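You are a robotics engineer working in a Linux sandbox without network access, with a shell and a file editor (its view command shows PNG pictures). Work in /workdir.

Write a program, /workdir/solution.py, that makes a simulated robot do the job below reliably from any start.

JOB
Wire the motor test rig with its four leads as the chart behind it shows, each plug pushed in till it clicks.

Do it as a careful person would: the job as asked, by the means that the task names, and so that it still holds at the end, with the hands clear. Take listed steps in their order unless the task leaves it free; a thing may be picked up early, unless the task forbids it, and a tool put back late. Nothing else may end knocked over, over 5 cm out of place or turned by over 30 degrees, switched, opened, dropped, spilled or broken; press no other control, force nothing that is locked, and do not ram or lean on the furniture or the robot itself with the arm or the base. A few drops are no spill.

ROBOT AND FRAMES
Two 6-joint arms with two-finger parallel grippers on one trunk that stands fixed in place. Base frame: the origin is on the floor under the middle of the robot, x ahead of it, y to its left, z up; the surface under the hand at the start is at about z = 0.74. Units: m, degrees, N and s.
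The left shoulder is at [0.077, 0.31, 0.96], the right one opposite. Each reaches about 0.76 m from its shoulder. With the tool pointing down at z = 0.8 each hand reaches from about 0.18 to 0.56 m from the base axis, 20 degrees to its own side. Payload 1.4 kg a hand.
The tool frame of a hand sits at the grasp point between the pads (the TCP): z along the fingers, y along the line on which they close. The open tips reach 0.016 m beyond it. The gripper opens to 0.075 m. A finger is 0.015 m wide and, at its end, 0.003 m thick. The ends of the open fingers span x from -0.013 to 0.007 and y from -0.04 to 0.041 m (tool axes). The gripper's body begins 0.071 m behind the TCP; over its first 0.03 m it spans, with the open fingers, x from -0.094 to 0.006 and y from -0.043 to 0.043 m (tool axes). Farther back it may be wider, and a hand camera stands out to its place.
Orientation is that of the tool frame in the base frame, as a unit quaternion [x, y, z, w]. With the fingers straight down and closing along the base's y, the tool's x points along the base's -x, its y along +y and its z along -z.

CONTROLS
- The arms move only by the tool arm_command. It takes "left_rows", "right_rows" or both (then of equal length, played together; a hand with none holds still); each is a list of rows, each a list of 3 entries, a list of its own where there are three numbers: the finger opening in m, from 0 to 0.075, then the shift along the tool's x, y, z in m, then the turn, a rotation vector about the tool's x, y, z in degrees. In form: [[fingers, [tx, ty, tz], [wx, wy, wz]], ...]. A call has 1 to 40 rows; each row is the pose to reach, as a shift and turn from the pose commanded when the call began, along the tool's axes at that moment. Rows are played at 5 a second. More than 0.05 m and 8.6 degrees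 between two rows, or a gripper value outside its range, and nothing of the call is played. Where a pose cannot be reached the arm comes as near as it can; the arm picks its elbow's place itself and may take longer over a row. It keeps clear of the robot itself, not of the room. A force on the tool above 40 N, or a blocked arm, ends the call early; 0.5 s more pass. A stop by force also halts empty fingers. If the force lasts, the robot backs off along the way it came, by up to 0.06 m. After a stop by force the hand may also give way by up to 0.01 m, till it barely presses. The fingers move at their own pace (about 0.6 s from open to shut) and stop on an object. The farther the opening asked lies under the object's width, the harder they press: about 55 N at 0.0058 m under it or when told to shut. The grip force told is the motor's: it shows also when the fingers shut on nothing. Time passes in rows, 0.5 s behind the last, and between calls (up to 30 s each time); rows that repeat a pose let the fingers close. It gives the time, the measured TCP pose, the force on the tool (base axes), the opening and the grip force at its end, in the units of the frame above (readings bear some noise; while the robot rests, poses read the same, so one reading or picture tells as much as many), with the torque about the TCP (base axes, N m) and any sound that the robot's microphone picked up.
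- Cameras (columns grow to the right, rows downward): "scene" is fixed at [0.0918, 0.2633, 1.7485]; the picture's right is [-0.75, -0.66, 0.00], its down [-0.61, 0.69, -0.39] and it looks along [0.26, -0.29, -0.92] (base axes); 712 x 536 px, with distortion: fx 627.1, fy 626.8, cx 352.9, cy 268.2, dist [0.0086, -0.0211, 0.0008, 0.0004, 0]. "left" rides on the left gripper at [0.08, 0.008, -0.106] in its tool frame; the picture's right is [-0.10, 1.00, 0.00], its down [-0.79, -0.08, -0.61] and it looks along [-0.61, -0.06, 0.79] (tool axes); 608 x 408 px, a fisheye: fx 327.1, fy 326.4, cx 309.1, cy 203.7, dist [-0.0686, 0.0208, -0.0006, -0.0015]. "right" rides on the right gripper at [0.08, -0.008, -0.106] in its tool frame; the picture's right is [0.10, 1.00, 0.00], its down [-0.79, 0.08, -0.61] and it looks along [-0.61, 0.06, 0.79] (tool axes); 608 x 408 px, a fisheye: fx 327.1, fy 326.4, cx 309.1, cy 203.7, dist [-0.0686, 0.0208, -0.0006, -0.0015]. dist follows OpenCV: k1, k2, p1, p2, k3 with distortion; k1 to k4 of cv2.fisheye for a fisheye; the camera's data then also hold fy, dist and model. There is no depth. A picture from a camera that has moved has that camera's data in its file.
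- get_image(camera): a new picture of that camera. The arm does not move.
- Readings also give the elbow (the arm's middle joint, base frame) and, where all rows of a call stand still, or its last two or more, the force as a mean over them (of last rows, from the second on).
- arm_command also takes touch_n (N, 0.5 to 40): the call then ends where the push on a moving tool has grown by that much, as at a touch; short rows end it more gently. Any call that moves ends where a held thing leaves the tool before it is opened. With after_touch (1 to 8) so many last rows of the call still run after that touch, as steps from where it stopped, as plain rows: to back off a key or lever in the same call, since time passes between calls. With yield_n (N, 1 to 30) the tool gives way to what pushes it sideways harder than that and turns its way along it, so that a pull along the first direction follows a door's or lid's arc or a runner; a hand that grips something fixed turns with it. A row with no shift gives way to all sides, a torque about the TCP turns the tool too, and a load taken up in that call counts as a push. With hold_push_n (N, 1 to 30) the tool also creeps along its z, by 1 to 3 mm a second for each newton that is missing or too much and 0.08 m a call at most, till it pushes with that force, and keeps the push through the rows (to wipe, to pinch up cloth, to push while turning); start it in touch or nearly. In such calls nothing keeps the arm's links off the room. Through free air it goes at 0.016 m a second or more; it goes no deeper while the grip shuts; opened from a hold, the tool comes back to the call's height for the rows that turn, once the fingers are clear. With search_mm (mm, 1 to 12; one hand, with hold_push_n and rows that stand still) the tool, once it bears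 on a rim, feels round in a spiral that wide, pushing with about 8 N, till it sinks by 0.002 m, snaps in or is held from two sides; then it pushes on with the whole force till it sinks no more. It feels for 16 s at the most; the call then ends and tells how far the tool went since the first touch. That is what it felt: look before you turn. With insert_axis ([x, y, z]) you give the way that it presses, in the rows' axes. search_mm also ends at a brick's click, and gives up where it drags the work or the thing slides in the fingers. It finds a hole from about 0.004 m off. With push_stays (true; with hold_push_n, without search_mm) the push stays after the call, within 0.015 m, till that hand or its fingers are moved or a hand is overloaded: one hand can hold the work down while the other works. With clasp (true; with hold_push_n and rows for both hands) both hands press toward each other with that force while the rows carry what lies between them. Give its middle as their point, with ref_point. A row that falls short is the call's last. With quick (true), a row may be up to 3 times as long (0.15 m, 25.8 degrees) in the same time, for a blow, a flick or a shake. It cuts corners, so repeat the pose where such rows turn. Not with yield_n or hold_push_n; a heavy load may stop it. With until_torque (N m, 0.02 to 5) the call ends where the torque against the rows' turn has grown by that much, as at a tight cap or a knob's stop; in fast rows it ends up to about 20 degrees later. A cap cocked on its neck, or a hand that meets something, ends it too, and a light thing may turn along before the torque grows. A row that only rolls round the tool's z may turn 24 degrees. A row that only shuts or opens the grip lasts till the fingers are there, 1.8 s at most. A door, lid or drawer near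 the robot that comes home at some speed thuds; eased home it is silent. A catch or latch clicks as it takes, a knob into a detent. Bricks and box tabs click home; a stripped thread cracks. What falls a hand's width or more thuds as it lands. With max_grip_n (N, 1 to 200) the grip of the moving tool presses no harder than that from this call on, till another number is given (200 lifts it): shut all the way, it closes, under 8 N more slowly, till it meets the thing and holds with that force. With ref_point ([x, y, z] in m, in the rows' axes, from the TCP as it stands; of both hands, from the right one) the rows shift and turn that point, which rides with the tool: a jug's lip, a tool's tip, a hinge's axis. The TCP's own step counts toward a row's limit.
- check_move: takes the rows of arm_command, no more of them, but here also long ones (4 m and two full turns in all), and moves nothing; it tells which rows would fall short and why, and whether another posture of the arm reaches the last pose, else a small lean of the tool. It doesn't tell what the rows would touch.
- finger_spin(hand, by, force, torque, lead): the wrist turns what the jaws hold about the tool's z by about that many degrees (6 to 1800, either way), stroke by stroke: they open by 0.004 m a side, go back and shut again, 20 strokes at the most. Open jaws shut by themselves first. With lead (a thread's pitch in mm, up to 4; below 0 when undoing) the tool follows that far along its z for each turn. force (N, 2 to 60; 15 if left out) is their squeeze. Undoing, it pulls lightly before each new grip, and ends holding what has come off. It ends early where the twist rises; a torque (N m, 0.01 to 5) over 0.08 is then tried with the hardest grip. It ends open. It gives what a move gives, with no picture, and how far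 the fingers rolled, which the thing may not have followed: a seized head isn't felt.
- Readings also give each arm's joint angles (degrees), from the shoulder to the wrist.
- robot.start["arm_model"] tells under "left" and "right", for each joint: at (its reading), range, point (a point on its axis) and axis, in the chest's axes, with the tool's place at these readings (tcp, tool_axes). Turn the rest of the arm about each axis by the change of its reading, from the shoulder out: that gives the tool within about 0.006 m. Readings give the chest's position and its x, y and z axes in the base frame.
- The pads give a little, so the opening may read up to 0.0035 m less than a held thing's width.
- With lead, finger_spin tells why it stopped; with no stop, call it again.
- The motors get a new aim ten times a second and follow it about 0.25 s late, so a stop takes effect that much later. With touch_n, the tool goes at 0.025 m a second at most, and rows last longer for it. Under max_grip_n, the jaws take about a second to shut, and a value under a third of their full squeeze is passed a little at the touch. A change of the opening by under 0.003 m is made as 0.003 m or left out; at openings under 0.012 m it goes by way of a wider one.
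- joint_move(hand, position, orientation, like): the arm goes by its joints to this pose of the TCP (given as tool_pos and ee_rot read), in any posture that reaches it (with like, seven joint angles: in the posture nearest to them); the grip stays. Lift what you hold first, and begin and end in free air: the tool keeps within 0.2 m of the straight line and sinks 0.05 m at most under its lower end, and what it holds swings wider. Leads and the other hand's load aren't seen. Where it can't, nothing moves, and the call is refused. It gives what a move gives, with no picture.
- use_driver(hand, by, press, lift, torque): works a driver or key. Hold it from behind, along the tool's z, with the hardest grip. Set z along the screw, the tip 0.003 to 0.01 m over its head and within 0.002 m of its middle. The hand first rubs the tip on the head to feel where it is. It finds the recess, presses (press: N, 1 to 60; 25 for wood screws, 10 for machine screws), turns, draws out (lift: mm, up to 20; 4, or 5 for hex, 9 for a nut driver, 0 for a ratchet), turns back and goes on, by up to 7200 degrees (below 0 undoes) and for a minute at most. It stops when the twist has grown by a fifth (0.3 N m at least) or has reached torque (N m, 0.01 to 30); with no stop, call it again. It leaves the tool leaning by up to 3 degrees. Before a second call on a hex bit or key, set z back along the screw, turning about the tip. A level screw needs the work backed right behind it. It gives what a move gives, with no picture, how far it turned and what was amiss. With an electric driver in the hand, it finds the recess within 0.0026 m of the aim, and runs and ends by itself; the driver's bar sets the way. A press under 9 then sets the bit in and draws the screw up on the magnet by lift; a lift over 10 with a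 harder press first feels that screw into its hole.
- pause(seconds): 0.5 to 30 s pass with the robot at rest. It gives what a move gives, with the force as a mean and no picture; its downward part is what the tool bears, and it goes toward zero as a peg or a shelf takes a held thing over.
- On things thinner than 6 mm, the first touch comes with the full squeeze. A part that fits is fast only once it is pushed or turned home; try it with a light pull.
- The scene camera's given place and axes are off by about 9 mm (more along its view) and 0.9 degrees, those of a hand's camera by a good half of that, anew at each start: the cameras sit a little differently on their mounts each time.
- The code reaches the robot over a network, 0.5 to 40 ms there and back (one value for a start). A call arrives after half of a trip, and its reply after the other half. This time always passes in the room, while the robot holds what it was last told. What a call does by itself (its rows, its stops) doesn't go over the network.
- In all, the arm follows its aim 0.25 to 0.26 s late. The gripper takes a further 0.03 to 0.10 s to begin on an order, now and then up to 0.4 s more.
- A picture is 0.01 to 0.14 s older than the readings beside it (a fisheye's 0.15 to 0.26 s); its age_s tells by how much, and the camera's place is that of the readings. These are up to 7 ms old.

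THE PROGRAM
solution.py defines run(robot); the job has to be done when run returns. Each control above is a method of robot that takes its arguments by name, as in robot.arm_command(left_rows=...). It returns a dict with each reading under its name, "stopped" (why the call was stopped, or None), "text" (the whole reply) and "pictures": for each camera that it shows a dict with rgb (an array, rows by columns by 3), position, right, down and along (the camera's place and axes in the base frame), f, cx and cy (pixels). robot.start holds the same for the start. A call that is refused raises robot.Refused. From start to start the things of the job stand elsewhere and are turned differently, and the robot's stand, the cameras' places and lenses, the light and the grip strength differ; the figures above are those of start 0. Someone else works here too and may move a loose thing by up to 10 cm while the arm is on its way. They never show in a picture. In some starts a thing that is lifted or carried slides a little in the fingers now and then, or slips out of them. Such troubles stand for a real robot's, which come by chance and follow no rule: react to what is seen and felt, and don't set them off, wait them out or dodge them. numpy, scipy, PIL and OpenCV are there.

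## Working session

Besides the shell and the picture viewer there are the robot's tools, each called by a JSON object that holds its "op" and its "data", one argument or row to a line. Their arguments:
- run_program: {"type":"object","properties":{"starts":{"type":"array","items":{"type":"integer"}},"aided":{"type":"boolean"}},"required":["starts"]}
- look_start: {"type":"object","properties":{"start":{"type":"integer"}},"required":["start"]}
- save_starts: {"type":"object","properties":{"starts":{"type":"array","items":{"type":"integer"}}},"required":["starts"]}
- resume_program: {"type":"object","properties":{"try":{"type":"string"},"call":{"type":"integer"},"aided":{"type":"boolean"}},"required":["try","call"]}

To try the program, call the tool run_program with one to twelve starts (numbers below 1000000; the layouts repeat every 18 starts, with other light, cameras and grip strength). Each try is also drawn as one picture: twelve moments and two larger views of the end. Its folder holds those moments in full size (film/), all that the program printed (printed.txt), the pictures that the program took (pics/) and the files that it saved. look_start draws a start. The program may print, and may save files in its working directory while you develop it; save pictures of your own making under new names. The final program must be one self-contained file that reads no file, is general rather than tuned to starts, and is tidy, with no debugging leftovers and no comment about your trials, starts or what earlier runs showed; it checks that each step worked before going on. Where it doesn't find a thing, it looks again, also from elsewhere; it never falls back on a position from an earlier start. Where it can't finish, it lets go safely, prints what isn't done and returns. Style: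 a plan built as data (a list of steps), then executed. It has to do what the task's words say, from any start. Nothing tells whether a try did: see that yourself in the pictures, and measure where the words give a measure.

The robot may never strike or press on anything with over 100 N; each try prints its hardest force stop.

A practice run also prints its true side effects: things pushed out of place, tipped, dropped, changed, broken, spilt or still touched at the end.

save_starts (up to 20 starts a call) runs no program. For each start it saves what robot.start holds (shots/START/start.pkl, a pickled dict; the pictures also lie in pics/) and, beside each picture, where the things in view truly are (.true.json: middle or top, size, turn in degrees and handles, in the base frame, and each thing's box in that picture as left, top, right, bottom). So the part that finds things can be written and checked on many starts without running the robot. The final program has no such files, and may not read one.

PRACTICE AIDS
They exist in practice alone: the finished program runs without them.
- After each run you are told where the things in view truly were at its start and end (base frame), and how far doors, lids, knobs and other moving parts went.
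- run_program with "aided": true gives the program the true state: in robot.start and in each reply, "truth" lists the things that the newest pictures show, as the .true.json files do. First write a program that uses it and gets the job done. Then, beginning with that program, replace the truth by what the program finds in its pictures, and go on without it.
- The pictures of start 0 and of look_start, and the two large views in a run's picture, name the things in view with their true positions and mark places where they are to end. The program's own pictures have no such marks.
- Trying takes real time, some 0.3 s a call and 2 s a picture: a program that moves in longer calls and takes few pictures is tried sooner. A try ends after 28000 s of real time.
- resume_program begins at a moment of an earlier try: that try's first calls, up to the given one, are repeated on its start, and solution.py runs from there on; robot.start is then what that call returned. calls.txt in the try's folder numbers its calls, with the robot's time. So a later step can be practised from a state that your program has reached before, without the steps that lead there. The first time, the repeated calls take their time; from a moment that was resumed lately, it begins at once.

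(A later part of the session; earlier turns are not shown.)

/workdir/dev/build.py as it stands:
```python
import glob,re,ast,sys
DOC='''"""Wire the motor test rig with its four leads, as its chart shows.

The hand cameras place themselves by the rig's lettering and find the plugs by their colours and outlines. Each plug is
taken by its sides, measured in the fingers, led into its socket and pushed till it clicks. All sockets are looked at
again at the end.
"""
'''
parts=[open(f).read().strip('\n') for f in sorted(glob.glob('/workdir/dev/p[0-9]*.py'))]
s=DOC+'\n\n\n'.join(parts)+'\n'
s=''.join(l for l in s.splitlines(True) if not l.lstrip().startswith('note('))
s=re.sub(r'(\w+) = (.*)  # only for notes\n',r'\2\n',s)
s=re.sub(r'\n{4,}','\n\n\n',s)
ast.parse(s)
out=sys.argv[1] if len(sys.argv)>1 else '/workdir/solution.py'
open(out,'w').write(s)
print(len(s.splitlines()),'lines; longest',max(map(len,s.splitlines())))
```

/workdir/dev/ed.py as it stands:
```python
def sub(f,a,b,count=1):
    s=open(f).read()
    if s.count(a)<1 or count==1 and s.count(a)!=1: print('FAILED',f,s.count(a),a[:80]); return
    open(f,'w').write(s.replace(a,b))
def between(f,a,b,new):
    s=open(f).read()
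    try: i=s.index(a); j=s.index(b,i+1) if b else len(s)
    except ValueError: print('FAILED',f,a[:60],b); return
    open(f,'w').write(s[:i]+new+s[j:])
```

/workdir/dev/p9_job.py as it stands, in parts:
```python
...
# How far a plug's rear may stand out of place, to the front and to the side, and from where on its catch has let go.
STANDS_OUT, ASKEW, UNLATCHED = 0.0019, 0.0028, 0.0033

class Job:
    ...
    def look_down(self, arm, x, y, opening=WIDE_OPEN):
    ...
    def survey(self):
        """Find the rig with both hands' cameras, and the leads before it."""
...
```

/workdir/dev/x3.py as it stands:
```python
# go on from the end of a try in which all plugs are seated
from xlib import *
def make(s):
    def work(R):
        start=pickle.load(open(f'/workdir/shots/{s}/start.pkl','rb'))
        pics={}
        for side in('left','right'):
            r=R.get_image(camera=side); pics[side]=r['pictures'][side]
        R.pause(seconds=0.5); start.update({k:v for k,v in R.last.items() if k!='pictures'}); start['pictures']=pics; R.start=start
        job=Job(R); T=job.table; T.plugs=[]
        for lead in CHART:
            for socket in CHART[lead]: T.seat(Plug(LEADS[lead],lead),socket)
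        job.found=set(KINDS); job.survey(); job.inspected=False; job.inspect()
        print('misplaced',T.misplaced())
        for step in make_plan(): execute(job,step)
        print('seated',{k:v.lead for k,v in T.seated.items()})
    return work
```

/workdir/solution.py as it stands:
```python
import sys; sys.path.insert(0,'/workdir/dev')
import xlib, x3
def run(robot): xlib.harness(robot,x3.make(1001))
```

View /workdir/view/a.png

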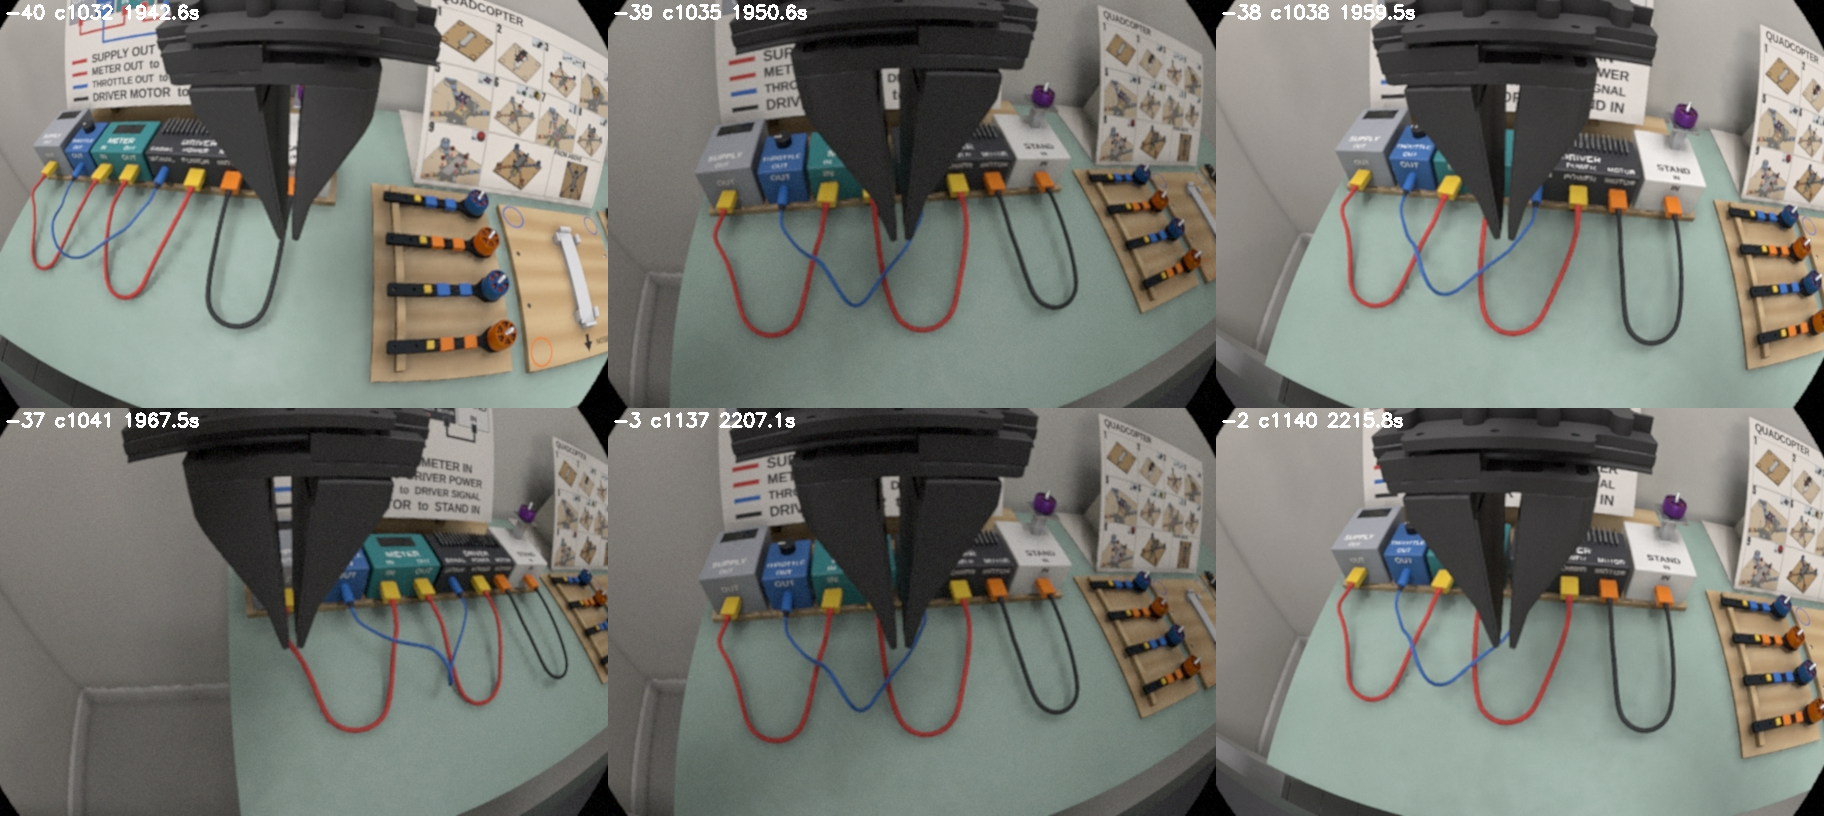

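```bash
cd /workdir/dev; python - <<'E'
from ed import *
sub('x3.py',"job.found=set(KINDS); job.survey();","""job.found=set(KINDS)
        for arm in job.arms:
            for x,y,op in product((-0.15,-0.12,-0.18),(0.13,0.08,0.03),(0.07,0.004)):
                if not arm.knows_rig: job.look_down(arm,x,y*arm.outward,op)
        job.survey();""")
E
```

```text
(no output)
```

{"op": "resume_program", "data": {
  "try": "043_start1001",
  "call": 1006,
  "aided": true
}}

```text
start 1001: the program ran to its end; ended at 2079 s after 105 calls; force stops 0; side effects: none; picture: runs/045_start1001/film.png
truly, at the start (base frame, m): red lead middle [0.308, 0.076, 0.743]; red lead plug middle [0.418, 0.061, 0.745], turned -119.0 degrees; red lead plug middle [0.39, 0.01, 0.745], turned -119.0 degrees; red lead middle [0.299, -0.231, 0.743]; red lead plug middle [0.407, -0.237, 0.745], turned -109.0 degrees; red lead plug middle [0.389, -0.292, 0.745], turned -109.0 degrees; blue lead middle [0.292, -0.078, 0.743]; blue lead plug middle [0.395, -0.037, 0.746], turned -83.0 degrees; blue lead plug middle [0.402, -0.094, 0.746], turned -83.0 degrees; black lead middle [0.24, 0.156, 0.743]; black lead plug middle [0.347, 0.175, 0.745], turned -96.0 degrees; black lead plug middle [0.341, 0.117, 0.745], turned -96.0 degrees; arm board middle [0.397, -0.425, 0.748], turned -90.0 degrees; orange motor arm middle [0.3, -0.423, 0.771], turned -88.0 degrees; blue motor arm middle [0.365, -0.423, 0.771], turned -89.0 degrees; orange motor arm middle [0.429, -0.423, 0.771], turned -91.0 degrees
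truly, at the end (base frame, m): red lead middle [0.377, -0.046, 0.766]; red lead plug middle [0.477, -0.104, 0.782], turned 90.0 degrees; red lead plug middle [0.477, 0.001, 0.782], turned 90.0 degrees; red lead middle [0.381, 0.117, 0.761]; red lead plug middle [0.477, 0.185, 0.782], turned -91.0 degrees; red lead plug middle [0.477, 0.051, 0.782], turned -90.0 degrees; blue lead middle [0.386, 0.03, 0.788]; blue lead plug middle [0.479, -0.054, 0.782], turned -91.0 degrees; blue lead plug middle [0.479, 0.11, 0.782], turned -90.0 degrees; black lead middle [0.372, -0.191, 0.773]; black lead plug middle [0.477, -0.154, 0.782], turned -90.0 degrees; black lead plug middle [0.475, -0.23, 0.783], turned -91.0 degrees; orange motor arm middle [0.3, -0.423, 0.771], turned -88.0 degrees; blue motor arm middle [0.365, -0.423, 0.771], turned -89.0 degrees; orange motor arm middle [0.429, -0.423, 0.771], turned -91.0 degrees; arm board middle [0.397, -0.425, 0.748], turned -90.0 degrees
misplaced []
seated {'STAND IN': 'motor lead', 'DRIVER MOTOR': 'motor lead', 'SUPPLY OUT': 'supply lead', 'METER IN': 'supply lead', 'THROTTLE OUT': 'signal lead', 'DRIVER SIGNAL': 'signal lead', 'METER OUT': 'power lead', 'DRIVER POWER': 'power lead'}
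seen in:7 calls 105 t 2079 cpu 24 setbacks 0 dabs 0 snaps 0
```

```bash
cd /workdir/dev; sed -i 's/^STANDS_OUT, ASKEW, UNLATCHED = 0.0019/STANDS_OUT, ASKEW, UNLATCHED = 0.0012/' p9_job.py; python build.py; mkdir -p old/v046; cp p[0-9]*.py old/v046; cp ../solution.py old/solution_046.py; cp stub.py ../solution.py; cat stub.py brief.sh
```

```text
2089 lines; longest 120
import sys; sys.path.insert(0,'/workdir/dev')
import xlib
def run(robot): xlib.harness(robot)
#!/bin/bash
# brief.sh RUN[.START] : one line per grasp with what followed
for d in /workdir/runs/$(printf %03d ${1%%.*})_start$([[ $1 == *.* ]] && echo ${1##*.} || echo '*'); do echo "== ${d##*/}"
awk '/ grasp /||/ grasp$/{if(l)print l; l=$0; sub(/ grasp/,"",l); sub(/ lead/,"",l); sub(/socket=/,"",l); l=l" |"; next}
/ dab /{l=l"."; next} / press /{l=l ($0~/snap/?"S":"p"); next} / survey /{l=l"o"; next}
/setback/{s=$0; sub(/.*why=/,"",s); l=l" ["$1" "substr(s,1,42)"]"; next} /!.*(pop|thud)/{l=l" "$1 $NF; next} /!.*force/{l=l" "$1"F"; next} /Error|inspect/{l=l" "$0} END{print l}' $d/notes.txt | cut -c1-${2:-200}; done
```

{"op": "run_program", "data": {
  "starts": [111,112,113,114,115,116,117,118,119,120,121,122],
  "aided": true
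}}

```text
start 111: the program ran to its end; ended at 590 s after 318 calls; force stops 0; side effects: none; picture: runs/046_start111/film.png
truly, at the start (base frame, m): red lead middle [0.359, 0.077, 0.746]; red lead plug middle [0.432, 0.157, 0.745], turned -59.0 degrees; red lead plug middle [0.463, 0.108, 0.746], turned -58.0 degrees; red lead middle [0.363, -0.074, 0.743]; red lead plug middle [0.471, -0.078, 0.745], turned -107.0 degrees; red lead plug middle [0.454, -0.133, 0.745], turned -107.0 degrees; blue lead middle [0.361, 0.041, 0.743]; blue lead plug middle [0.473, 0.052, 0.746], turned -97.0 degrees; blue lead plug middle [0.46, -0.003, 0.746], turned -98.0 degrees; black lead middle [0.374, 0.216, 0.743]; black lead plug middle [0.467, 0.271, 0.745], turned -75.0 degrees; black lead plug middle [0.482, 0.215, 0.745], turned -75.0 degrees; orange motor arm middle [0.35, -0.323, 0.771], turned -88.0 degrees; blue motor arm middle [0.415, -0.323, 0.771], turned -89.0 degrees; arm board middle [0.447, -0.325, 0.748], turned -90.0 degrees; orange motor arm middle [0.479, -0.323, 0.771], turned -91.0 degrees
truly, at the end (base frame, m): red lead middle [0.427, 0.218, 0.768]; red lead plug middle [0.527, 0.285, 0.782], turned -90.0 degrees; red lead plug middle [0.527, 0.151, 0.782], turned -91.0 degrees; red lead middle [0.425, 0.048, 0.771]; red lead plug middle [0.527, 0.101, 0.782], turned -90.0 degrees; red lead plug middle [0.527, -0.004, 0.782], turned -90.0 degrees; blue lead middle [0.429, 0.13, 0.77]; blue lead plug middle [0.529, 0.21, 0.782], turned -90.0 degrees; blue lead plug middle [0.529, 0.046, 0.782], turned -90.0 degrees; black lead middle [0.424, -0.092, 0.771]; black lead plug middle [0.527, -0.054, 0.782], turned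 -90.0 degrees; black lead plug middle [0.527, -0.13, 0.782], turned -91.0 degrees; orange motor arm middle [0.35, -0.323, 0.771], turned -88.0 degrees; blue motor arm middle [0.415, -0.323, 0.771], turned -89.0 degrees; orange motor arm middle [0.479, -0.323, 0.771], turned -91.0 degrees; arm board middle [0.447, -0.325, 0.748], turned -90.0 degrees
All eight plugs have clicked home.
seen in:8 calls 318 t 590 cpu 47 setbacks 0 dabs 17 snaps 8

start 112: the program ran to its end; ended at 538 s after 294 calls; force stops 0; side effects: none; picture: runs/046_start112/film.png
truly, at the start (base frame, m): red lead middle [0.269, 0.047, 0.743]; red lead plug middle [0.376, 0.066, 0.745], turned -95.0 degrees; red lead plug middle [0.37, 0.008, 0.745], turned -95.0 degrees; red lead middle [0.283, -0.194, 0.745]; red lead plug middle [0.388, -0.194, 0.746], turned -105.0 degrees; red lead plug middle [0.383, -0.228, 0.745], turned -94.0 degrees; blue lead middle [0.308, -0.118, 0.743]; blue lead plug middle [0.398, -0.051, 0.746], turned -66.0 degrees; blue lead plug middle [0.417, -0.105, 0.746], turned -70.0 degrees; black lead middle [0.271, 0.2, 0.743]; black lead plug middle [0.379, 0.209, 0.745], turned -100.0 degrees; black lead plug middle [0.368, 0.152, 0.745], turned -100.0 degrees; arm board middle [0.397, -0.425, 0.748], turned -90.0 degrees; orange motor arm middle [0.3, -0.423, 0.771], turned -88.0 degrees; blue motor arm middle [0.365, -0.423, 0.771], turned -89.0 degrees; orange motor arm middle [0.429, -0.423, 0.771], turned -91.0 degrees
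truly, at the end (base frame, m): red lead middle [0.377, 0.117, 0.768]; red lead plug middle [0.477, 0.185, 0.782], turned -89.0 degrees; red lead plug middle [0.477, 0.051, 0.782], turned -90.0 degrees; red lead middle [0.375, -0.052, 0.77]; red lead plug middle [0.477, 0.001, 0.782], turned -90.0 degrees; red lead plug middle [0.477, -0.104, 0.782], turned -90.0 degrees; blue lead middle [0.379, 0.03, 0.769]; blue lead plug middle [0.479, 0.11, 0.782], turned -90.0 degrees; blue lead plug middle [0.479, -0.054, 0.782], turned -90.0 degrees; black lead middle [0.374, -0.192, 0.769]; black lead plug middle [0.477, -0.154, 0.782], turned -90.0 degrees; black lead plug middle [0.477, -0.23, 0.782], turned -90.0 degrees; orange motor arm middle [0.3, -0.423, 0.771], turned -88.0 degrees; blue motor arm middle [0.365, -0.423, 0.771], turned -89.0 degrees; orange motor arm middle [0.429, -0.423, 0.771], turned -91.0 degrees; arm board middle [0.397, -0.425, 0.748], turned -90.0 degrees
All eight plugs have clicked home.
seen in:8 calls 294 t 538 cpu 40 setbacks 0 dabs 24 snaps 8

start 113: the program ran to its end; ended at 591 s after 311 calls; force stops 0; side effects: none; picture: runs/046_start113/film.png
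truly, at the start (base frame, m): red lead middle [0.292, -0.01, 0.745]; red lead plug middle [0.374, 0.062, 0.745], turned -64.0 degrees; red lead plug middle [0.398, 0.009, 0.746], turned -63.0 degrees; red lead middle [0.321, -0.177, 0.743]; red lead plug middle [0.426, -0.153, 0.745], turned -93.0 degrees; red lead plug middle [0.423, -0.211, 0.745], turned -93.0 degrees; blue lead middle [0.294, -0.075, 0.743]; blue lead plug middle [0.402, -0.051, 0.746], turned -93.0 degrees; blue lead plug middle [0.399, -0.109, 0.746], turned -93.0 degrees; black lead middle [0.311, 0.2, 0.743]; black lead plug middle [0.418, 0.212, 0.745], turned -99.0 degrees; black lead plug middle [0.409, 0.155, 0.745], turned -99.0 degrees; arm board middle [0.397, -0.425, 0.748], turned -90.0 degrees; orange motor arm middle [0.3, -0.423, 0.771], turned -88.0 degrees; blue motor arm middle [0.365, -0.423, 0.771], turned -89.0 degrees; orange motor arm middle [0.429, -0.423, 0.771], turned -91.0 degrees
truly, at the end (base frame, m): red lead middle [0.377, 0.117, 0.768]; red lead plug middle [0.477, 0.185, 0.782], turned -90.0 degrees; red lead plug middle [0.477, 0.051, 0.782], turned -90.0 degrees; red lead middle [0.375, -0.052, 0.771]; red lead plug middle [0.477, 0.001, 0.782], turned -90.0 degrees; red lead plug middle [0.477, -0.104, 0.782], turned -90.0 degrees; blue lead middle [0.379, 0.03, 0.769]; blue lead plug middle [0.479, 0.11, 0.782], turned -90.0 degrees; blue lead plug middle [0.479, -0.054, 0.782], turned -90.0 degrees; black lead middle [0.374, -0.192, 0.77]; black lead plug middle [0.477, -0.154, 0.782], turned -90.0 degrees; black lead plug middle [0.477, -0.23, 0.782], turned -90.0 degrees; orange motor arm middle [0.3, -0.423, 0.771], turned -88.0 degrees; blue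 motor arm middle [0.365, -0.423, 0.771], turned -89.0 degrees; orange motor arm middle [0.429, -0.423, 0.771], turned -91.0 degrees; arm board middle [0.397, -0.425, 0.748], turned -90.0 degrees
Setback: something keeps the fingers from getting down beside the plug
All eight plugs have clicked home.
seen in:8 calls 311 t 591 cpu 49 setbacks 1 dabs 11 snaps 8

start 114: the program ran to its end; ended at 583 s after 317 calls; force stops 0; side effects: none; picture: runs/046_start114/film.png
truly, at the start (base frame, m): red lead middle [0.317, 0.033, 0.743]; red lead plug middle [0.421, 0.064, 0.745], turned -89.0 degrees; red lead plug middle [0.422, 0.006, 0.745], turned -89.0 degrees; red lead middle [0.315, -0.234, 0.743]; red lead plug middle [0.422, -0.217, 0.745], turned -96.0 degrees; red lead plug middle [0.416, -0.275, 0.745], turned -96.0 degrees; blue lead middle [0.292, -0.096, 0.743]; blue lead plug middle [0.402, -0.08, 0.746], turned -97.0 degrees; blue lead plug middle [0.395, -0.138, 0.746], turned -97.0 degrees; black lead middle [0.296, 0.121, 0.743]; black lead plug middle [0.383, 0.187, 0.745], turned -69.0 degrees; black lead plug middle [0.404, 0.133, 0.745], turned -68.0 degrees; arm board middle [0.397, -0.425, 0.748], turned -90.0 degrees; orange motor arm middle [0.3, -0.423, 0.771], turned -88.0 degrees; blue motor arm middle [0.365, -0.423, 0.771], turned -89.0 degrees; orange motor arm middle [0.429, -0.423, 0.771], turned -91.0 degrees
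truly, at the end (base frame, m): red lead middle [0.377, 0.118, 0.769]; red lead plug middle [0.477, 0.185, 0.782], turned -90.0 degrees; red lead plug middle [0.477, 0.051, 0.782], turned -90.0 degrees; red lead middle [0.375, -0.052, 0.77]; red lead plug middle [0.477, 0.001, 0.782], turned -90.0 degrees; red lead plug middle [0.477, -0.104, 0.782], turned -90.0 degrees; blue lead middle [0.379, 0.029, 0.769]; blue lead plug middle [0.479, 0.11, 0.782], turned -90.0 degrees; blue lead plug middle [0.479, -0.054, 0.782], turned -90.0 degrees; black lead middle [0.374, -0.192, 0.77]; black lead plug middle [0.477, -0.154, 0.782], turned -90.0 degrees; black lead plug middle [0.477, -0.23, 0.782], turned -90.0 degrees; orange motor arm middle [0.3, -0.423, 0.771], turned -88.0 degrees; blue motor arm middle [0.365, -0.423, 0.771], turned -89.0 degrees; orange motor arm middle [0.429, -0.423, 0.771], turned -91.0 degrees; arm board middle [0.397, -0.425, 0.748], turned -90.0 degrees
All eight plugs have clicked home.
seen in:8 calls 317 t 583 cpu 42 setbacks 0 dabs 21 snaps 8

start 115: the program ran to its end; ended at 576 s after 325 calls; force stops 0; side effects: none; picture: runs/046_start115/film.png
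truly, at the start (base frame, m): red lead middle [0.373, 0.008, 0.743]; red lead plug middle [0.458, 0.074, 0.745], turned -68.0 degrees; red lead plug middle [0.48, 0.021, 0.745], turned -68.0 degrees; red lead middle [0.334, -0.23, 0.743]; red lead plug middle [0.422, -0.168, 0.745], turned -70.0 degrees; red lead plug middle [0.442, -0.222, 0.745], turned -70.0 degrees; blue lead middle [0.346, -0.105, 0.743]; blue lead plug middle [0.44, -0.047, 0.746], turned -74.0 degrees; blue lead plug middle [0.456, -0.103, 0.746], turned -74.0 degrees; black lead middle [0.307, 0.13, 0.743]; black lead plug middle [0.397, 0.189, 0.745], turned -72.0 degrees; black lead plug middle [0.415, 0.134, 0.745], turned -72.0 degrees; orange motor arm middle [0.35, -0.423, 0.771], turned -88.0 degrees; arm board middle [0.447, -0.425, 0.748], turned -90.0 degrees; blue motor arm middle [0.415, -0.423, 0.771], turned -89.0 degrees; orange motor arm middle [0.479, -0.423, 0.771], turned -91.0 degrees
truly, at the end (base frame, m): red lead middle [0.427, 0.118, 0.768]; red lead plug middle [0.527, 0.185, 0.782], turned -90.0 degrees; red lead plug middle [0.527, 0.051, 0.782], turned -90.0 degrees; red lead middle [0.425, -0.052, 0.771]; red lead plug middle [0.527, 0.001, 0.782], turned -90.0 degrees; red lead plug middle [0.527, -0.104, 0.782], turned -90.0 degrees; blue lead middle [0.429, 0.029, 0.77]; blue lead plug middle [0.529, 0.11, 0.782], turned -90.0 degrees; blue lead plug middle [0.529, -0.054, 0.782], turned -90.0 degrees; black lead middle [0.424, -0.192, 0.77]; black lead plug middle [0.527, -0.154, 0.782], turned -91.0 degrees; black lead plug middle [0.527, -0.23, 0.782], turned -90.0 degrees; orange motor arm middle [0.35, -0.423, 0.771], turned -88.0 degrees; blue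 motor arm middle [0.415, -0.423, 0.771], turned -89.0 degrees; arm board middle [0.447, -0.425, 0.748], turned -90.0 degrees; orange motor arm middle [0.479, -0.423, 0.771], turned -91.0 degrees
Setback: the left arm was stopped
All eight plugs have clicked home.
seen in:8 calls 325 t 576 cpu 48 setbacks 1 dabs 16 snaps 8

start 116: the program ran to its end; ended at 620 s after 328 calls; force stops 0; side effects: none; picture: runs/046_start116/film.png
truly, at the start (base frame, m): red lead middle [0.272, -0.02, 0.743]; red lead plug middle [0.364, 0.035, 0.745], turned -76.0 degrees; red lead plug middle [0.381, -0.02, 0.745], turned -74.0 degrees; red lead middle [0.244, -0.191, 0.743]; red lead plug middle [0.349, -0.164, 0.745], turned -91.0 degrees; red lead plug middle [0.348, -0.222, 0.745], turned -91.0 degrees; blue lead middle [0.264, -0.101, 0.743]; blue lead plug middle [0.366, -0.077, 0.746], turned -94.0 degrees; blue lead plug middle [0.374, -0.125, 0.746], turned -88.0 degrees; black lead middle [0.291, 0.144, 0.743]; black lead plug middle [0.399, 0.15, 0.745], turned -103.0 degrees; black lead plug middle [0.387, 0.094, 0.745], turned -102.0 degrees; arm board middle [0.397, -0.425, 0.748], turned -90.0 degrees; orange motor arm middle [0.3, -0.423, 0.771], turned -88.0 degrees; blue motor arm middle [0.365, -0.423, 0.771], turned -89.0 degrees; orange motor arm middle [0.429, -0.423, 0.771], turned -91.0 degrees
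truly, at the end (base frame, m): red lead middle [0.377, 0.118, 0.768]; red lead plug middle [0.477, 0.185, 0.782], turned -90.0 degrees; red lead plug middle [0.477, 0.051, 0.782], turned -90.0 degrees; red lead middle [0.375, -0.052, 0.771]; red lead plug middle [0.477, 0.001, 0.782], turned -90.0 degrees; red lead plug middle [0.477, -0.104, 0.782], turned -90.0 degrees; blue lead middle [0.379, 0.03, 0.77]; blue lead plug middle [0.479, 0.11, 0.782], turned -90.0 degrees; blue lead plug middle [0.479, -0.054, 0.782], turned -90.0 degrees; black lead middle [0.374, -0.192, 0.77]; black lead plug middle [0.477, -0.154, 0.782], turned -90.0 degrees; black lead plug middle [0.477, -0.23, 0.782], turned -90.0 degrees; orange motor arm middle [0.3, -0.423, 0.771], turned -88.0 degrees; blue motor arm middle [0.365, -0.423, 0.771], turned -89.0 degrees; orange motor arm middle [0.429, -0.423, 0.771], turned -91.0 degrees; arm board middle [0.397, -0.425, 0.748], turned -90.0 degrees
All eight plugs have clicked home.
seen in:8 calls 328 t 620 cpu 58 setbacks 0 dabs 26 snaps 8

start 117: the program ran to its end; ended at 612 s after 341 calls; force stops 0; side effects: none; picture: runs/046_start117/film.png
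truly, at the start (base frame, m): red lead middle [0.288, -0.011, 0.743]; red lead plug middle [0.382, 0.044, 0.745], turned -76.0 degrees; red lead plug middle [0.396, -0.012, 0.745], turned -75.0 degrees; red lead middle [0.28, -0.143, 0.745]; red lead plug middle [0.387, -0.161, 0.746], turned -115.0 degrees; red lead plug middle [0.36, -0.217, 0.745], turned -117.0 degrees; blue lead middle [0.307, -0.11, 0.743]; blue lead plug middle [0.405, -0.059, 0.746], turned -77.0 degrees; blue lead plug middle [0.418, -0.116, 0.746], turned -80.0 degrees; black lead middle [0.271, 0.136, 0.743]; black lead plug middle [0.361, 0.196, 0.745], turned -72.0 degrees; black lead plug middle [0.379, 0.141, 0.745], turned -72.0 degrees; arm board middle [0.397, -0.425, 0.748], turned -90.0 degrees; orange motor arm middle [0.3, -0.423, 0.771], turned -88.0 degrees; blue motor arm middle [0.365, -0.423, 0.771], turned -89.0 degrees; orange motor arm middle [0.429, -0.423, 0.771], turned -91.0 degrees
truly, at the end (base frame, m): red lead middle [0.377, 0.118, 0.769]; red lead plug middle [0.477, 0.185, 0.782], turned -90.0 degrees; red lead plug middle [0.477, 0.051, 0.782], turned -90.0 degrees; red lead middle [0.375, -0.053, 0.771]; red lead plug middle [0.477, 0.001, 0.782], turned -89.0 degrees; red lead plug middle [0.477, -0.104, 0.782], turned -90.0 degrees; blue lead middle [0.38, 0.03, 0.769]; blue lead plug middle [0.479, 0.11, 0.782], turned -90.0 degrees; blue lead plug middle [0.479, -0.054, 0.782], turned -90.0 degrees; black lead middle [0.374, -0.192, 0.769]; black lead plug middle [0.477, -0.154, 0.782], turned -90.0 degrees; black lead plug middle [0.477, -0.23, 0.782], turned -90.0 degrees; orange motor arm middle [0.3, -0.423, 0.771], turned -88.0 degrees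; blue motor arm middle [0.365, -0.423, 0.771], turned -89.0 degrees; orange motor arm middle [0.429, -0.423, 0.771], turned -91.0 degrees; arm board middle [0.397, -0.425, 0.748], turned -90.0 degrees
Setback: the right arm was stopped
All eight plugs have clicked home.
seen in:8 calls 341 t 612 cpu 49 setbacks 1 dabs 21 snaps 8

start 118: the program ran to its end; ended at 591 s after 320 calls; force stops 0; side effects: none; picture: runs/046_start118/film.png
truly, at the start (base frame, m): red lead middle [0.272, -0.013, 0.743]; red lead plug middle [0.353, 0.059, 0.745], turned -64.0 degrees; red lead plug middle [0.379, 0.007, 0.745], turned -64.0 degrees; red lead middle [0.292, -0.268, 0.743]; red lead plug middle [0.392, -0.226, 0.745], turned -83.0 degrees; red lead plug middle [0.399, -0.283, 0.745], turned -83.0 degrees; blue lead middle [0.325, -0.114, 0.743]; blue lead plug middle [0.43, -0.078, 0.746], turned -86.0 degrees; blue lead plug middle [0.434, -0.136, 0.746], turned -86.0 degrees; black lead middle [0.307, 0.178, 0.743]; black lead plug middle [0.41, 0.21, 0.745], turned -88.0 degrees; black lead plug middle [0.412, 0.152, 0.745], turned -88.0 degrees; arm board middle [0.397, -0.425, 0.748], turned -90.0 degrees; orange motor arm middle [0.3, -0.423, 0.771], turned -88.0 degrees; blue motor arm middle [0.365, -0.423, 0.771], turned -89.0 degrees; orange motor arm middle [0.429, -0.423, 0.771], turned -91.0 degrees
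truly, at the end (base frame, m): red lead middle [0.377, 0.117, 0.768]; red lead plug middle [0.477, 0.185, 0.782], turned -89.0 degrees; red lead plug middle [0.477, 0.051, 0.782], turned -90.0 degrees; red lead middle [0.375, -0.052, 0.771]; red lead plug middle [0.477, 0.001, 0.782], turned -89.0 degrees; red lead plug middle [0.477, -0.104, 0.782], turned -90.0 degrees; blue lead middle [0.379, 0.029, 0.77]; blue lead plug middle [0.479, 0.11, 0.782], turned -90.0 degrees; blue lead plug middle [0.479, -0.054, 0.782], turned -90.0 degrees; black lead middle [0.374, -0.192, 0.769]; black lead plug middle [0.477, -0.154, 0.782], turned -90.0 degrees; black lead plug middle [0.477, -0.23, 0.782], turned -90.0 degrees; orange motor arm middle [0.3, -0.423, 0.771], turned -88.0 degrees; blue motor arm middle [0.365, -0.423, 0.771], turned -89.0 degrees; orange motor arm middle [0.429, -0.423, 0.771], turned -91.0 degrees; arm board middle [0.397, -0.425, 0.748], turned -90.0 degrees
All eight plugs have clicked home.
seen in:8 calls 320 t 591 cpu 55 setbacks 0 dabs 21 snaps 8

start 119: the program ran to its end; ended at 537 s after 292 calls; force stops 0; side effects: none; picture: runs/046_start119/film.png
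truly, at the start (base frame, m): red lead middle [0.308, 0.076, 0.743]; red lead plug middle [0.418, 0.061, 0.745], turned -119.0 degrees; red lead plug middle [0.39, 0.01, 0.745], turned -119.0 degrees; red lead middle [0.299, -0.231, 0.743]; red lead plug middle [0.407, -0.237, 0.745], turned -109.0 degrees; red lead plug middle [0.389, -0.292, 0.745], turned -109.0 degrees; blue lead middle [0.292, -0.078, 0.743]; blue lead plug middle [0.395, -0.037, 0.746], turned -83.0 degrees; blue lead plug middle [0.402, -0.094, 0.746], turned -83.0 degrees; black lead middle [0.24, 0.156, 0.743]; black lead plug middle [0.347, 0.175, 0.745], turned -96.0 degrees; black lead plug middle [0.341, 0.117, 0.745], turned -96.0 degrees; arm board middle [0.397, -0.425, 0.748], turned -90.0 degrees; orange motor arm middle [0.3, -0.423, 0.771], turned -88.0 degrees; blue motor arm middle [0.365, -0.423, 0.771], turned -89.0 degrees; orange motor arm middle [0.429, -0.423, 0.771], turned -91.0 degrees
truly, at the end (base frame, m): red lead middle [0.377, 0.112, 0.768]; red lead plug middle [0.477, 0.185, 0.782], turned -90.0 degrees; red lead plug middle [0.477, 0.051, 0.782], turned -90.0 degrees; red lead middle [0.375, -0.052, 0.771]; red lead plug middle [0.477, 0.001, 0.782], turned -90.0 degrees; red lead plug middle [0.477, -0.104, 0.782], turned -90.0 degrees; blue lead middle [0.379, 0.03, 0.769]; blue lead plug middle [0.479, 0.11, 0.782], turned -90.0 degrees; blue lead plug middle [0.479, -0.054, 0.782], turned -90.0 degrees; black lead middle [0.374, -0.192, 0.77]; black lead plug middle [0.477, -0.154, 0.782], turned -90.0 degrees; black lead plug middle [0.477, -0.23, 0.782], turned -90.0 degrees; orange motor arm middle [0.3, -0.423, 0.771], turned -88.0 degrees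; blue motor arm middle [0.365, -0.423, 0.771], turned -89.0 degrees; orange motor arm middle [0.429, -0.423, 0.771], turned -91.0 degrees; arm board middle [0.397, -0.425, 0.748], turned -90.0 degrees
All eight plugs have clicked home.
seen in:8 calls 292 t 537 cpu 42 setbacks 0 dabs 18 snaps 8

start 120: the program ran to its end; ended at 644 s after 372 calls; force stops 1, the hardest at 40 N; side effects: none; picture: runs/046_start120/film.png
truly, at the start (base frame, m): red lead middle [0.304, -0.005, 0.743]; red lead plug middle [0.397, 0.048, 0.745], turned -75.0 degrees; red lead plug middle [0.411, -0.004, 0.745], turned -74.0 degrees; red lead middle [0.263, -0.217, 0.743]; red lead plug middle [0.369, -0.194, 0.745], turned -93.0 degrees; red lead plug middle [0.366, -0.251, 0.745], turned -93.0 degrees; blue lead middle [0.333, -0.088, 0.743]; blue lead plug middle [0.438, -0.052, 0.746], turned -81.0 degrees; blue lead plug middle [0.441, -0.109, 0.746], turned -88.0 degrees; black lead middle [0.302, 0.156, 0.743]; black lead plug middle [0.408, 0.176, 0.745], turned -95.0 degrees; black lead plug middle [0.403, 0.118, 0.745], turned -95.0 degrees; arm board middle [0.397, -0.425, 0.748], turned -90.0 degrees; orange motor arm middle [0.3, -0.423, 0.771], turned -88.0 degrees; blue motor arm middle [0.365, -0.423, 0.771], turned -89.0 degrees; orange motor arm middle [0.429, -0.423, 0.771], turned -91.0 degrees
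truly, at the end (base frame, m): red lead middle [0.376, 0.118, 0.772]; red lead plug middle [0.477, 0.185, 0.782], turned -90.0 degrees; red lead plug middle [0.477, 0.051, 0.782], turned -90.0 degrees; red lead middle [0.375, -0.052, 0.771]; red lead plug middle [0.477, 0.001, 0.782], turned -89.0 degrees; red lead plug middle [0.477, -0.104, 0.782], turned -90.0 degrees; blue lead middle [0.384, 0.024, 0.77]; blue lead plug middle [0.479, -0.054, 0.782], turned 89.0 degrees; blue lead plug middle [0.479, 0.11, 0.782], turned -90.0 degrees; black lead middle [0.374, -0.192, 0.77]; black lead plug middle [0.477, -0.154, 0.782], turned -90.0 degrees; black lead plug middle [0.477, -0.23, 0.782], turned -90.0 degrees; orange motor arm middle [0.3, -0.423, 0.771], turned -88.0 degrees; blue motor arm middle [0.365, -0.423, 0.771], turned -89.0 degrees; orange motor arm middle [0.429, -0.423, 0.771], turned -91.0 degrees; arm board middle [0.397, -0.425, 0.748], turned -90.0 degrees
Setback: the left hand didn't get where it was sent
Setback: the left hand didn't get where it was sent
Setback: the left hand didn't get where it was sent
Setback: the left hand didn't get where it was sent
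Setback: the left hand didn't get where it was sent
Setback: the left hand didn't get where it was sent
Setback: the left hand didn't get where it was sent
Setback: the left hand didn't get where it was sent
Setback: the left hand didn't get where it was sent
Setback: the left hand didn't get where it was sent
Setback: the left hand didn't get where it was sent
Setback: the left hand didn't get where it was sent
Setback: the left hand didn't get where it was sent
Setback: the left hand didn't get where it was sent
Setback: the left hand didn't get where it was sent
Setback: the left hand didn't get where it was sent
Setback: the left arm was stopped
All eight plugs have clicked home.
seen in:8 calls 372 t 644 cpu 56 setbacks 2 dabs 16 snaps 8

start 121: the program ran to its end; ended at 579 s after 314 calls; force stops 0; side effects: none; picture: runs/046_start121/film.png
truly, at the start (base frame, m): red lead middle [0.324, 0.015, 0.745]; red lead plug middle [0.427, 0.044, 0.745], turned -90.0 degrees; red lead plug middle [0.429, -0.013, 0.746], turned -90.0 degrees; red lead middle [0.256, -0.24, 0.743]; red lead plug middle [0.353, -0.192, 0.745], turned -80.0 degrees; red lead plug middle [0.364, -0.249, 0.745], turned -80.0 degrees; blue lead middle [0.303, -0.042, 0.743]; blue lead plug middle [0.411, -0.068, 0.746], turned -118.0 degrees; blue lead plug middle [0.383, -0.119, 0.746], turned -119.0 degrees; black lead middle [0.285, 0.135, 0.743]; black lead plug middle [0.392, 0.146, 0.745], turned -100.0 degrees; black lead plug middle [0.383, 0.089, 0.745], turned -100.0 degrees; arm board middle [0.397, -0.425, 0.748], turned -90.0 degrees; orange motor arm middle [0.3, -0.423, 0.771], turned -88.0 degrees; blue motor arm middle [0.365, -0.423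, 0.771], turned -89.0 degrees; orange motor arm middle [0.429, -0.423, 0.771], turned -91.0 degrees
truly, at the end (base frame, m): red lead middle [0.377, 0.118, 0.768]; red lead plug middle [0.477, 0.185, 0.782], turned -90.0 degrees; red lead plug middle [0.477, 0.051, 0.782], turned -90.0 degrees; red lead middle [0.375, -0.052, 0.771]; red lead plug middle [0.477, 0.001, 0.782], turned -90.0 degrees; red lead plug middle [0.477, -0.104, 0.782], turned -90.0 degrees; blue lead middle [0.379, 0.031, 0.769]; blue lead plug middle [0.479, 0.11, 0.782], turned -90.0 degrees; blue lead plug middle [0.479, -0.054, 0.782], turned -91.0 degrees; black lead middle [0.374, -0.192, 0.77]; black lead plug middle [0.477, -0.154, 0.782], turned -90.0 degrees; black lead plug middle [0.477, -0.23, 0.782], turned -90.0 degrees; orange motor arm middle [0.3, -0.423, 0.771], turned -88.0 degrees; blue motor arm middle [0.365, -0.423, 0.771], turned -89.0 degrees; orange motor arm middle [0.429, -0.423, 0.771], turned -91.0 degrees; arm board middle [0.397, -0.425, 0.748], turned -90.0 degrees
All eight plugs have clicked home.
seen in:8 calls 314 t 580 cpu 45 setbacks 0 dabs 28 snaps 8

start 122: the program ran to its end; ended at 658 s after 368 calls; force stops 0; side effects: none; picture: runs/046_start122/film.png
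truly, at the start (base frame, m): red lead middle [0.305, 0.035, 0.743]; red lead plug middle [0.411, 0.058, 0.745], turned -93.0 degrees; red lead plug middle [0.408, 0.0, 0.745], turned -93.0 degrees; red lead middle [0.285, -0.252, 0.743]; red lead plug middle [0.354, -0.169, 0.745], turned -55.0 degrees; red lead plug middle [0.387, -0.216, 0.745], turned -55.0 degrees; blue lead middle [0.319, -0.124, 0.743]; blue lead plug middle [0.419, -0.077, 0.746], turned -80.0 degrees; blue lead plug middle [0.429, -0.134, 0.746], turned -80.0 degrees; black lead middle [0.328, 0.19, 0.743]; black lead plug middle [0.428, 0.23, 0.745], turned -84.0 degrees; black lead plug middle [0.434, 0.173, 0.745], turned -84.0 degrees; arm board middle [0.397, -0.425, 0.748], turned -90.0 degrees; orange motor arm middle [0.3, -0.423, 0.771], turned -88.0 degrees; blue motor arm middle [0.365, -0.423, 0.771], turned -89.0 degrees; orange motor arm middle [0.429, -0.423, 0.771], turned -91.0 degrees
truly, at the end (base frame, m): red lead middle [0.377, 0.117, 0.769]; red lead plug middle [0.477, 0.185, 0.782], turned -89.0 degrees; red lead plug middle [0.477, 0.051, 0.782], turned -90.0 degrees; red lead middle [0.375, -0.053, 0.771]; red lead plug middle [0.477, 0.001, 0.782], turned -90.0 degrees; red lead plug middle [0.477, -0.104, 0.782], turned -90.0 degrees; blue lead middle [0.379, 0.03, 0.769]; blue lead plug middle [0.479, 0.11, 0.782], turned -90.0 degrees; blue lead plug middle [0.479, -0.054, 0.782], turned -90.0 degrees; black lead middle [0.374, -0.192, 0.768]; black lead plug middle [0.477, -0.154, 0.781], turned -90.0 degrees; black lead plug middle [0.477, -0.23, 0.782], turned -90.0 degrees; orange motor arm middle [0.3, -0.423, 0.771], turned -88.0 degrees; blue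 motor arm middle [0.365, -0.423, 0.771], turned -89.0 degrees; orange motor arm middle [0.429, -0.423, 0.771], turned -91.0 degrees; arm board middle [0.397, -0.425, 0.748], turned -90.0 degrees
Setback: something keeps the fingers from getting down beside the plug
All eight plugs have clicked home.
seen in:8 calls 368 t 658 cpu 55 setbacks 1 dabs 25 snaps 8
```

```bash
cd /workdir/dev; ./brief.sh 46.120 220; ./brief.sh 46.115 220 | grep -B1 -A1 stopped; ./brief.sh 46.117 220 | grep -B1 -A1 stopped; grep -h '!' /workdir/runs/046_start{115,117,120}/notes.txt | grep -v snap | cut -c1-160
```

```text
== 046_start120
oo
8 power right at(-106,-170,-3) H0/-15 op41 as0 enNone c0.96 to(-82,-169,-2) room |oo
28 motor right at(-73,141,-4) H38/-24 op41 as0 enNone c0.22 STAND IN |.pSpo
56 motor right at(-147,-70,62) H32/-23 op34 as0 enNone c0.58 DRIVER MOTOR |.ppSpo
85 supply left at(-79,75,15) H38/-24 op41 as0 enNone c0.15 SUPPLY OUT |.ppSpo
113 supply left at(-66,74,-46) H38/-24 op41 as0 enNone c0.24 METER IN |..pSpoo
142 signal left at(-38,-83,13) H38/-24 op32 as0 en8 c0.24 TANGLE THROTTLE OUT | [158 the left hand didn't get where it was sent] !162thudo
211 signal left at(-133,-87,47) H38/-24 op32 as0 en32 c0.98 TANGLE THROTTLE OUT | !222F [222 the left arm was stopped]o
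229 signal right at(-103,-89,56) H38/-24 op20 as0 en40 c0.63 THROTTLE OUT |....pSpo
266 signal left at(-108,-35,-75) H38/-24 op32 as0 enNone c0.15 DRIVER SIGNAL |..pSpo
295 power right at(-80,-169,-2) H32/-23 op41 as0 en0 c0.26 LOOP METER OUT |...pSpo
327 power right at(-91,-185,-62) H38/-24 op41 as0 en-4 c0.26 LOOP DRIVER POWER |..pSpoooooo 371 inspect gaps=0.2 -0.0 -0.6 -0.5 -1.1 -0.8 -0.7 -0.1
77 motor right at(-157,-61,69) H32/-23 op41 as0 enNone c0.40 DRIVER MOTOR |.pSpo
111 supply left at(-68,103,24) H38/-24 op41 as0 enNone c0.08 SUPPLY OUT | [121 the left arm was stopped]o
126 supply left at(-81,100,26) H32/-23 op41 as0 enNone c0.14 SUPPLY OUT |.pSpo
8 power right at(-117,-199,-27) H0/-15 op41 as0 enNone c0.97 to(-83,-234,-16) room |o
25 power right at(-70,-138,-0) H25/-20 op41 as0 enNone c0.98 to(-70,-168,-0) room | [34 the right arm was stopped]o
39 power right at(-88,-135,3) H25/-20 op41 as0 enNone c1.03 to(-82,-167,2) room |oo
   !67 stopped in row 10 (right hand): the arm was blocked; the commanded pose is now the measured one 
   !71 stopped in row 10 (right hand): the arm was blocked; the commanded pose is now the measured one 
   !104 stopped in row 9 (right hand): the arm was blocked; the commanded pose is now the measured one 
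   !121 stopped in row 5 (left hand): the held thing left the tool; the commanded pose is now the measured one 
   !147 stopped in row 9 (left hand): the arm was blocked; the commanded pose is now the measured one 
   !302 stopped in row 10 (right hand): the arm was blocked; the commanded pose is now the measured one 
   !34 stopped in row 9 (right hand): the held thing left the tool; the commanded pose is now the measured one 
   !79 stopped in row 10 (right hand): the arm was blocked; the commanded pose is now the measured one 
   !105 stopped in row 10 (right hand): the arm was blocked; the commanded pose is now the measured one 
   !133 stopped in row 10 (left hand): the arm was blocked; the commanded pose is now the measured one 
   !50 stopped in row 9 (right hand): the arm was blocked; the commanded pose is now the measured one 
   !74 stopped in row 10 (right hand): the arm was blocked; the commanded pose is now the measured one 
   !78 stopped in row 9 (right hand): the arm was blocked; the commanded pose is now the measured one 
   !103 stopped in row 10 (left hand): the arm was blocked; the commanded pose is now the measured one 
   !107 stopped in row 10 (left hand): the arm was blocked; the commanded pose is now the measured one 
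   !162  thud
   !222 stopped in row 4 (left hand): the force on the tool passed its limit at 40 N (the readings are from after the stop); the commanded pose is now the measu
```

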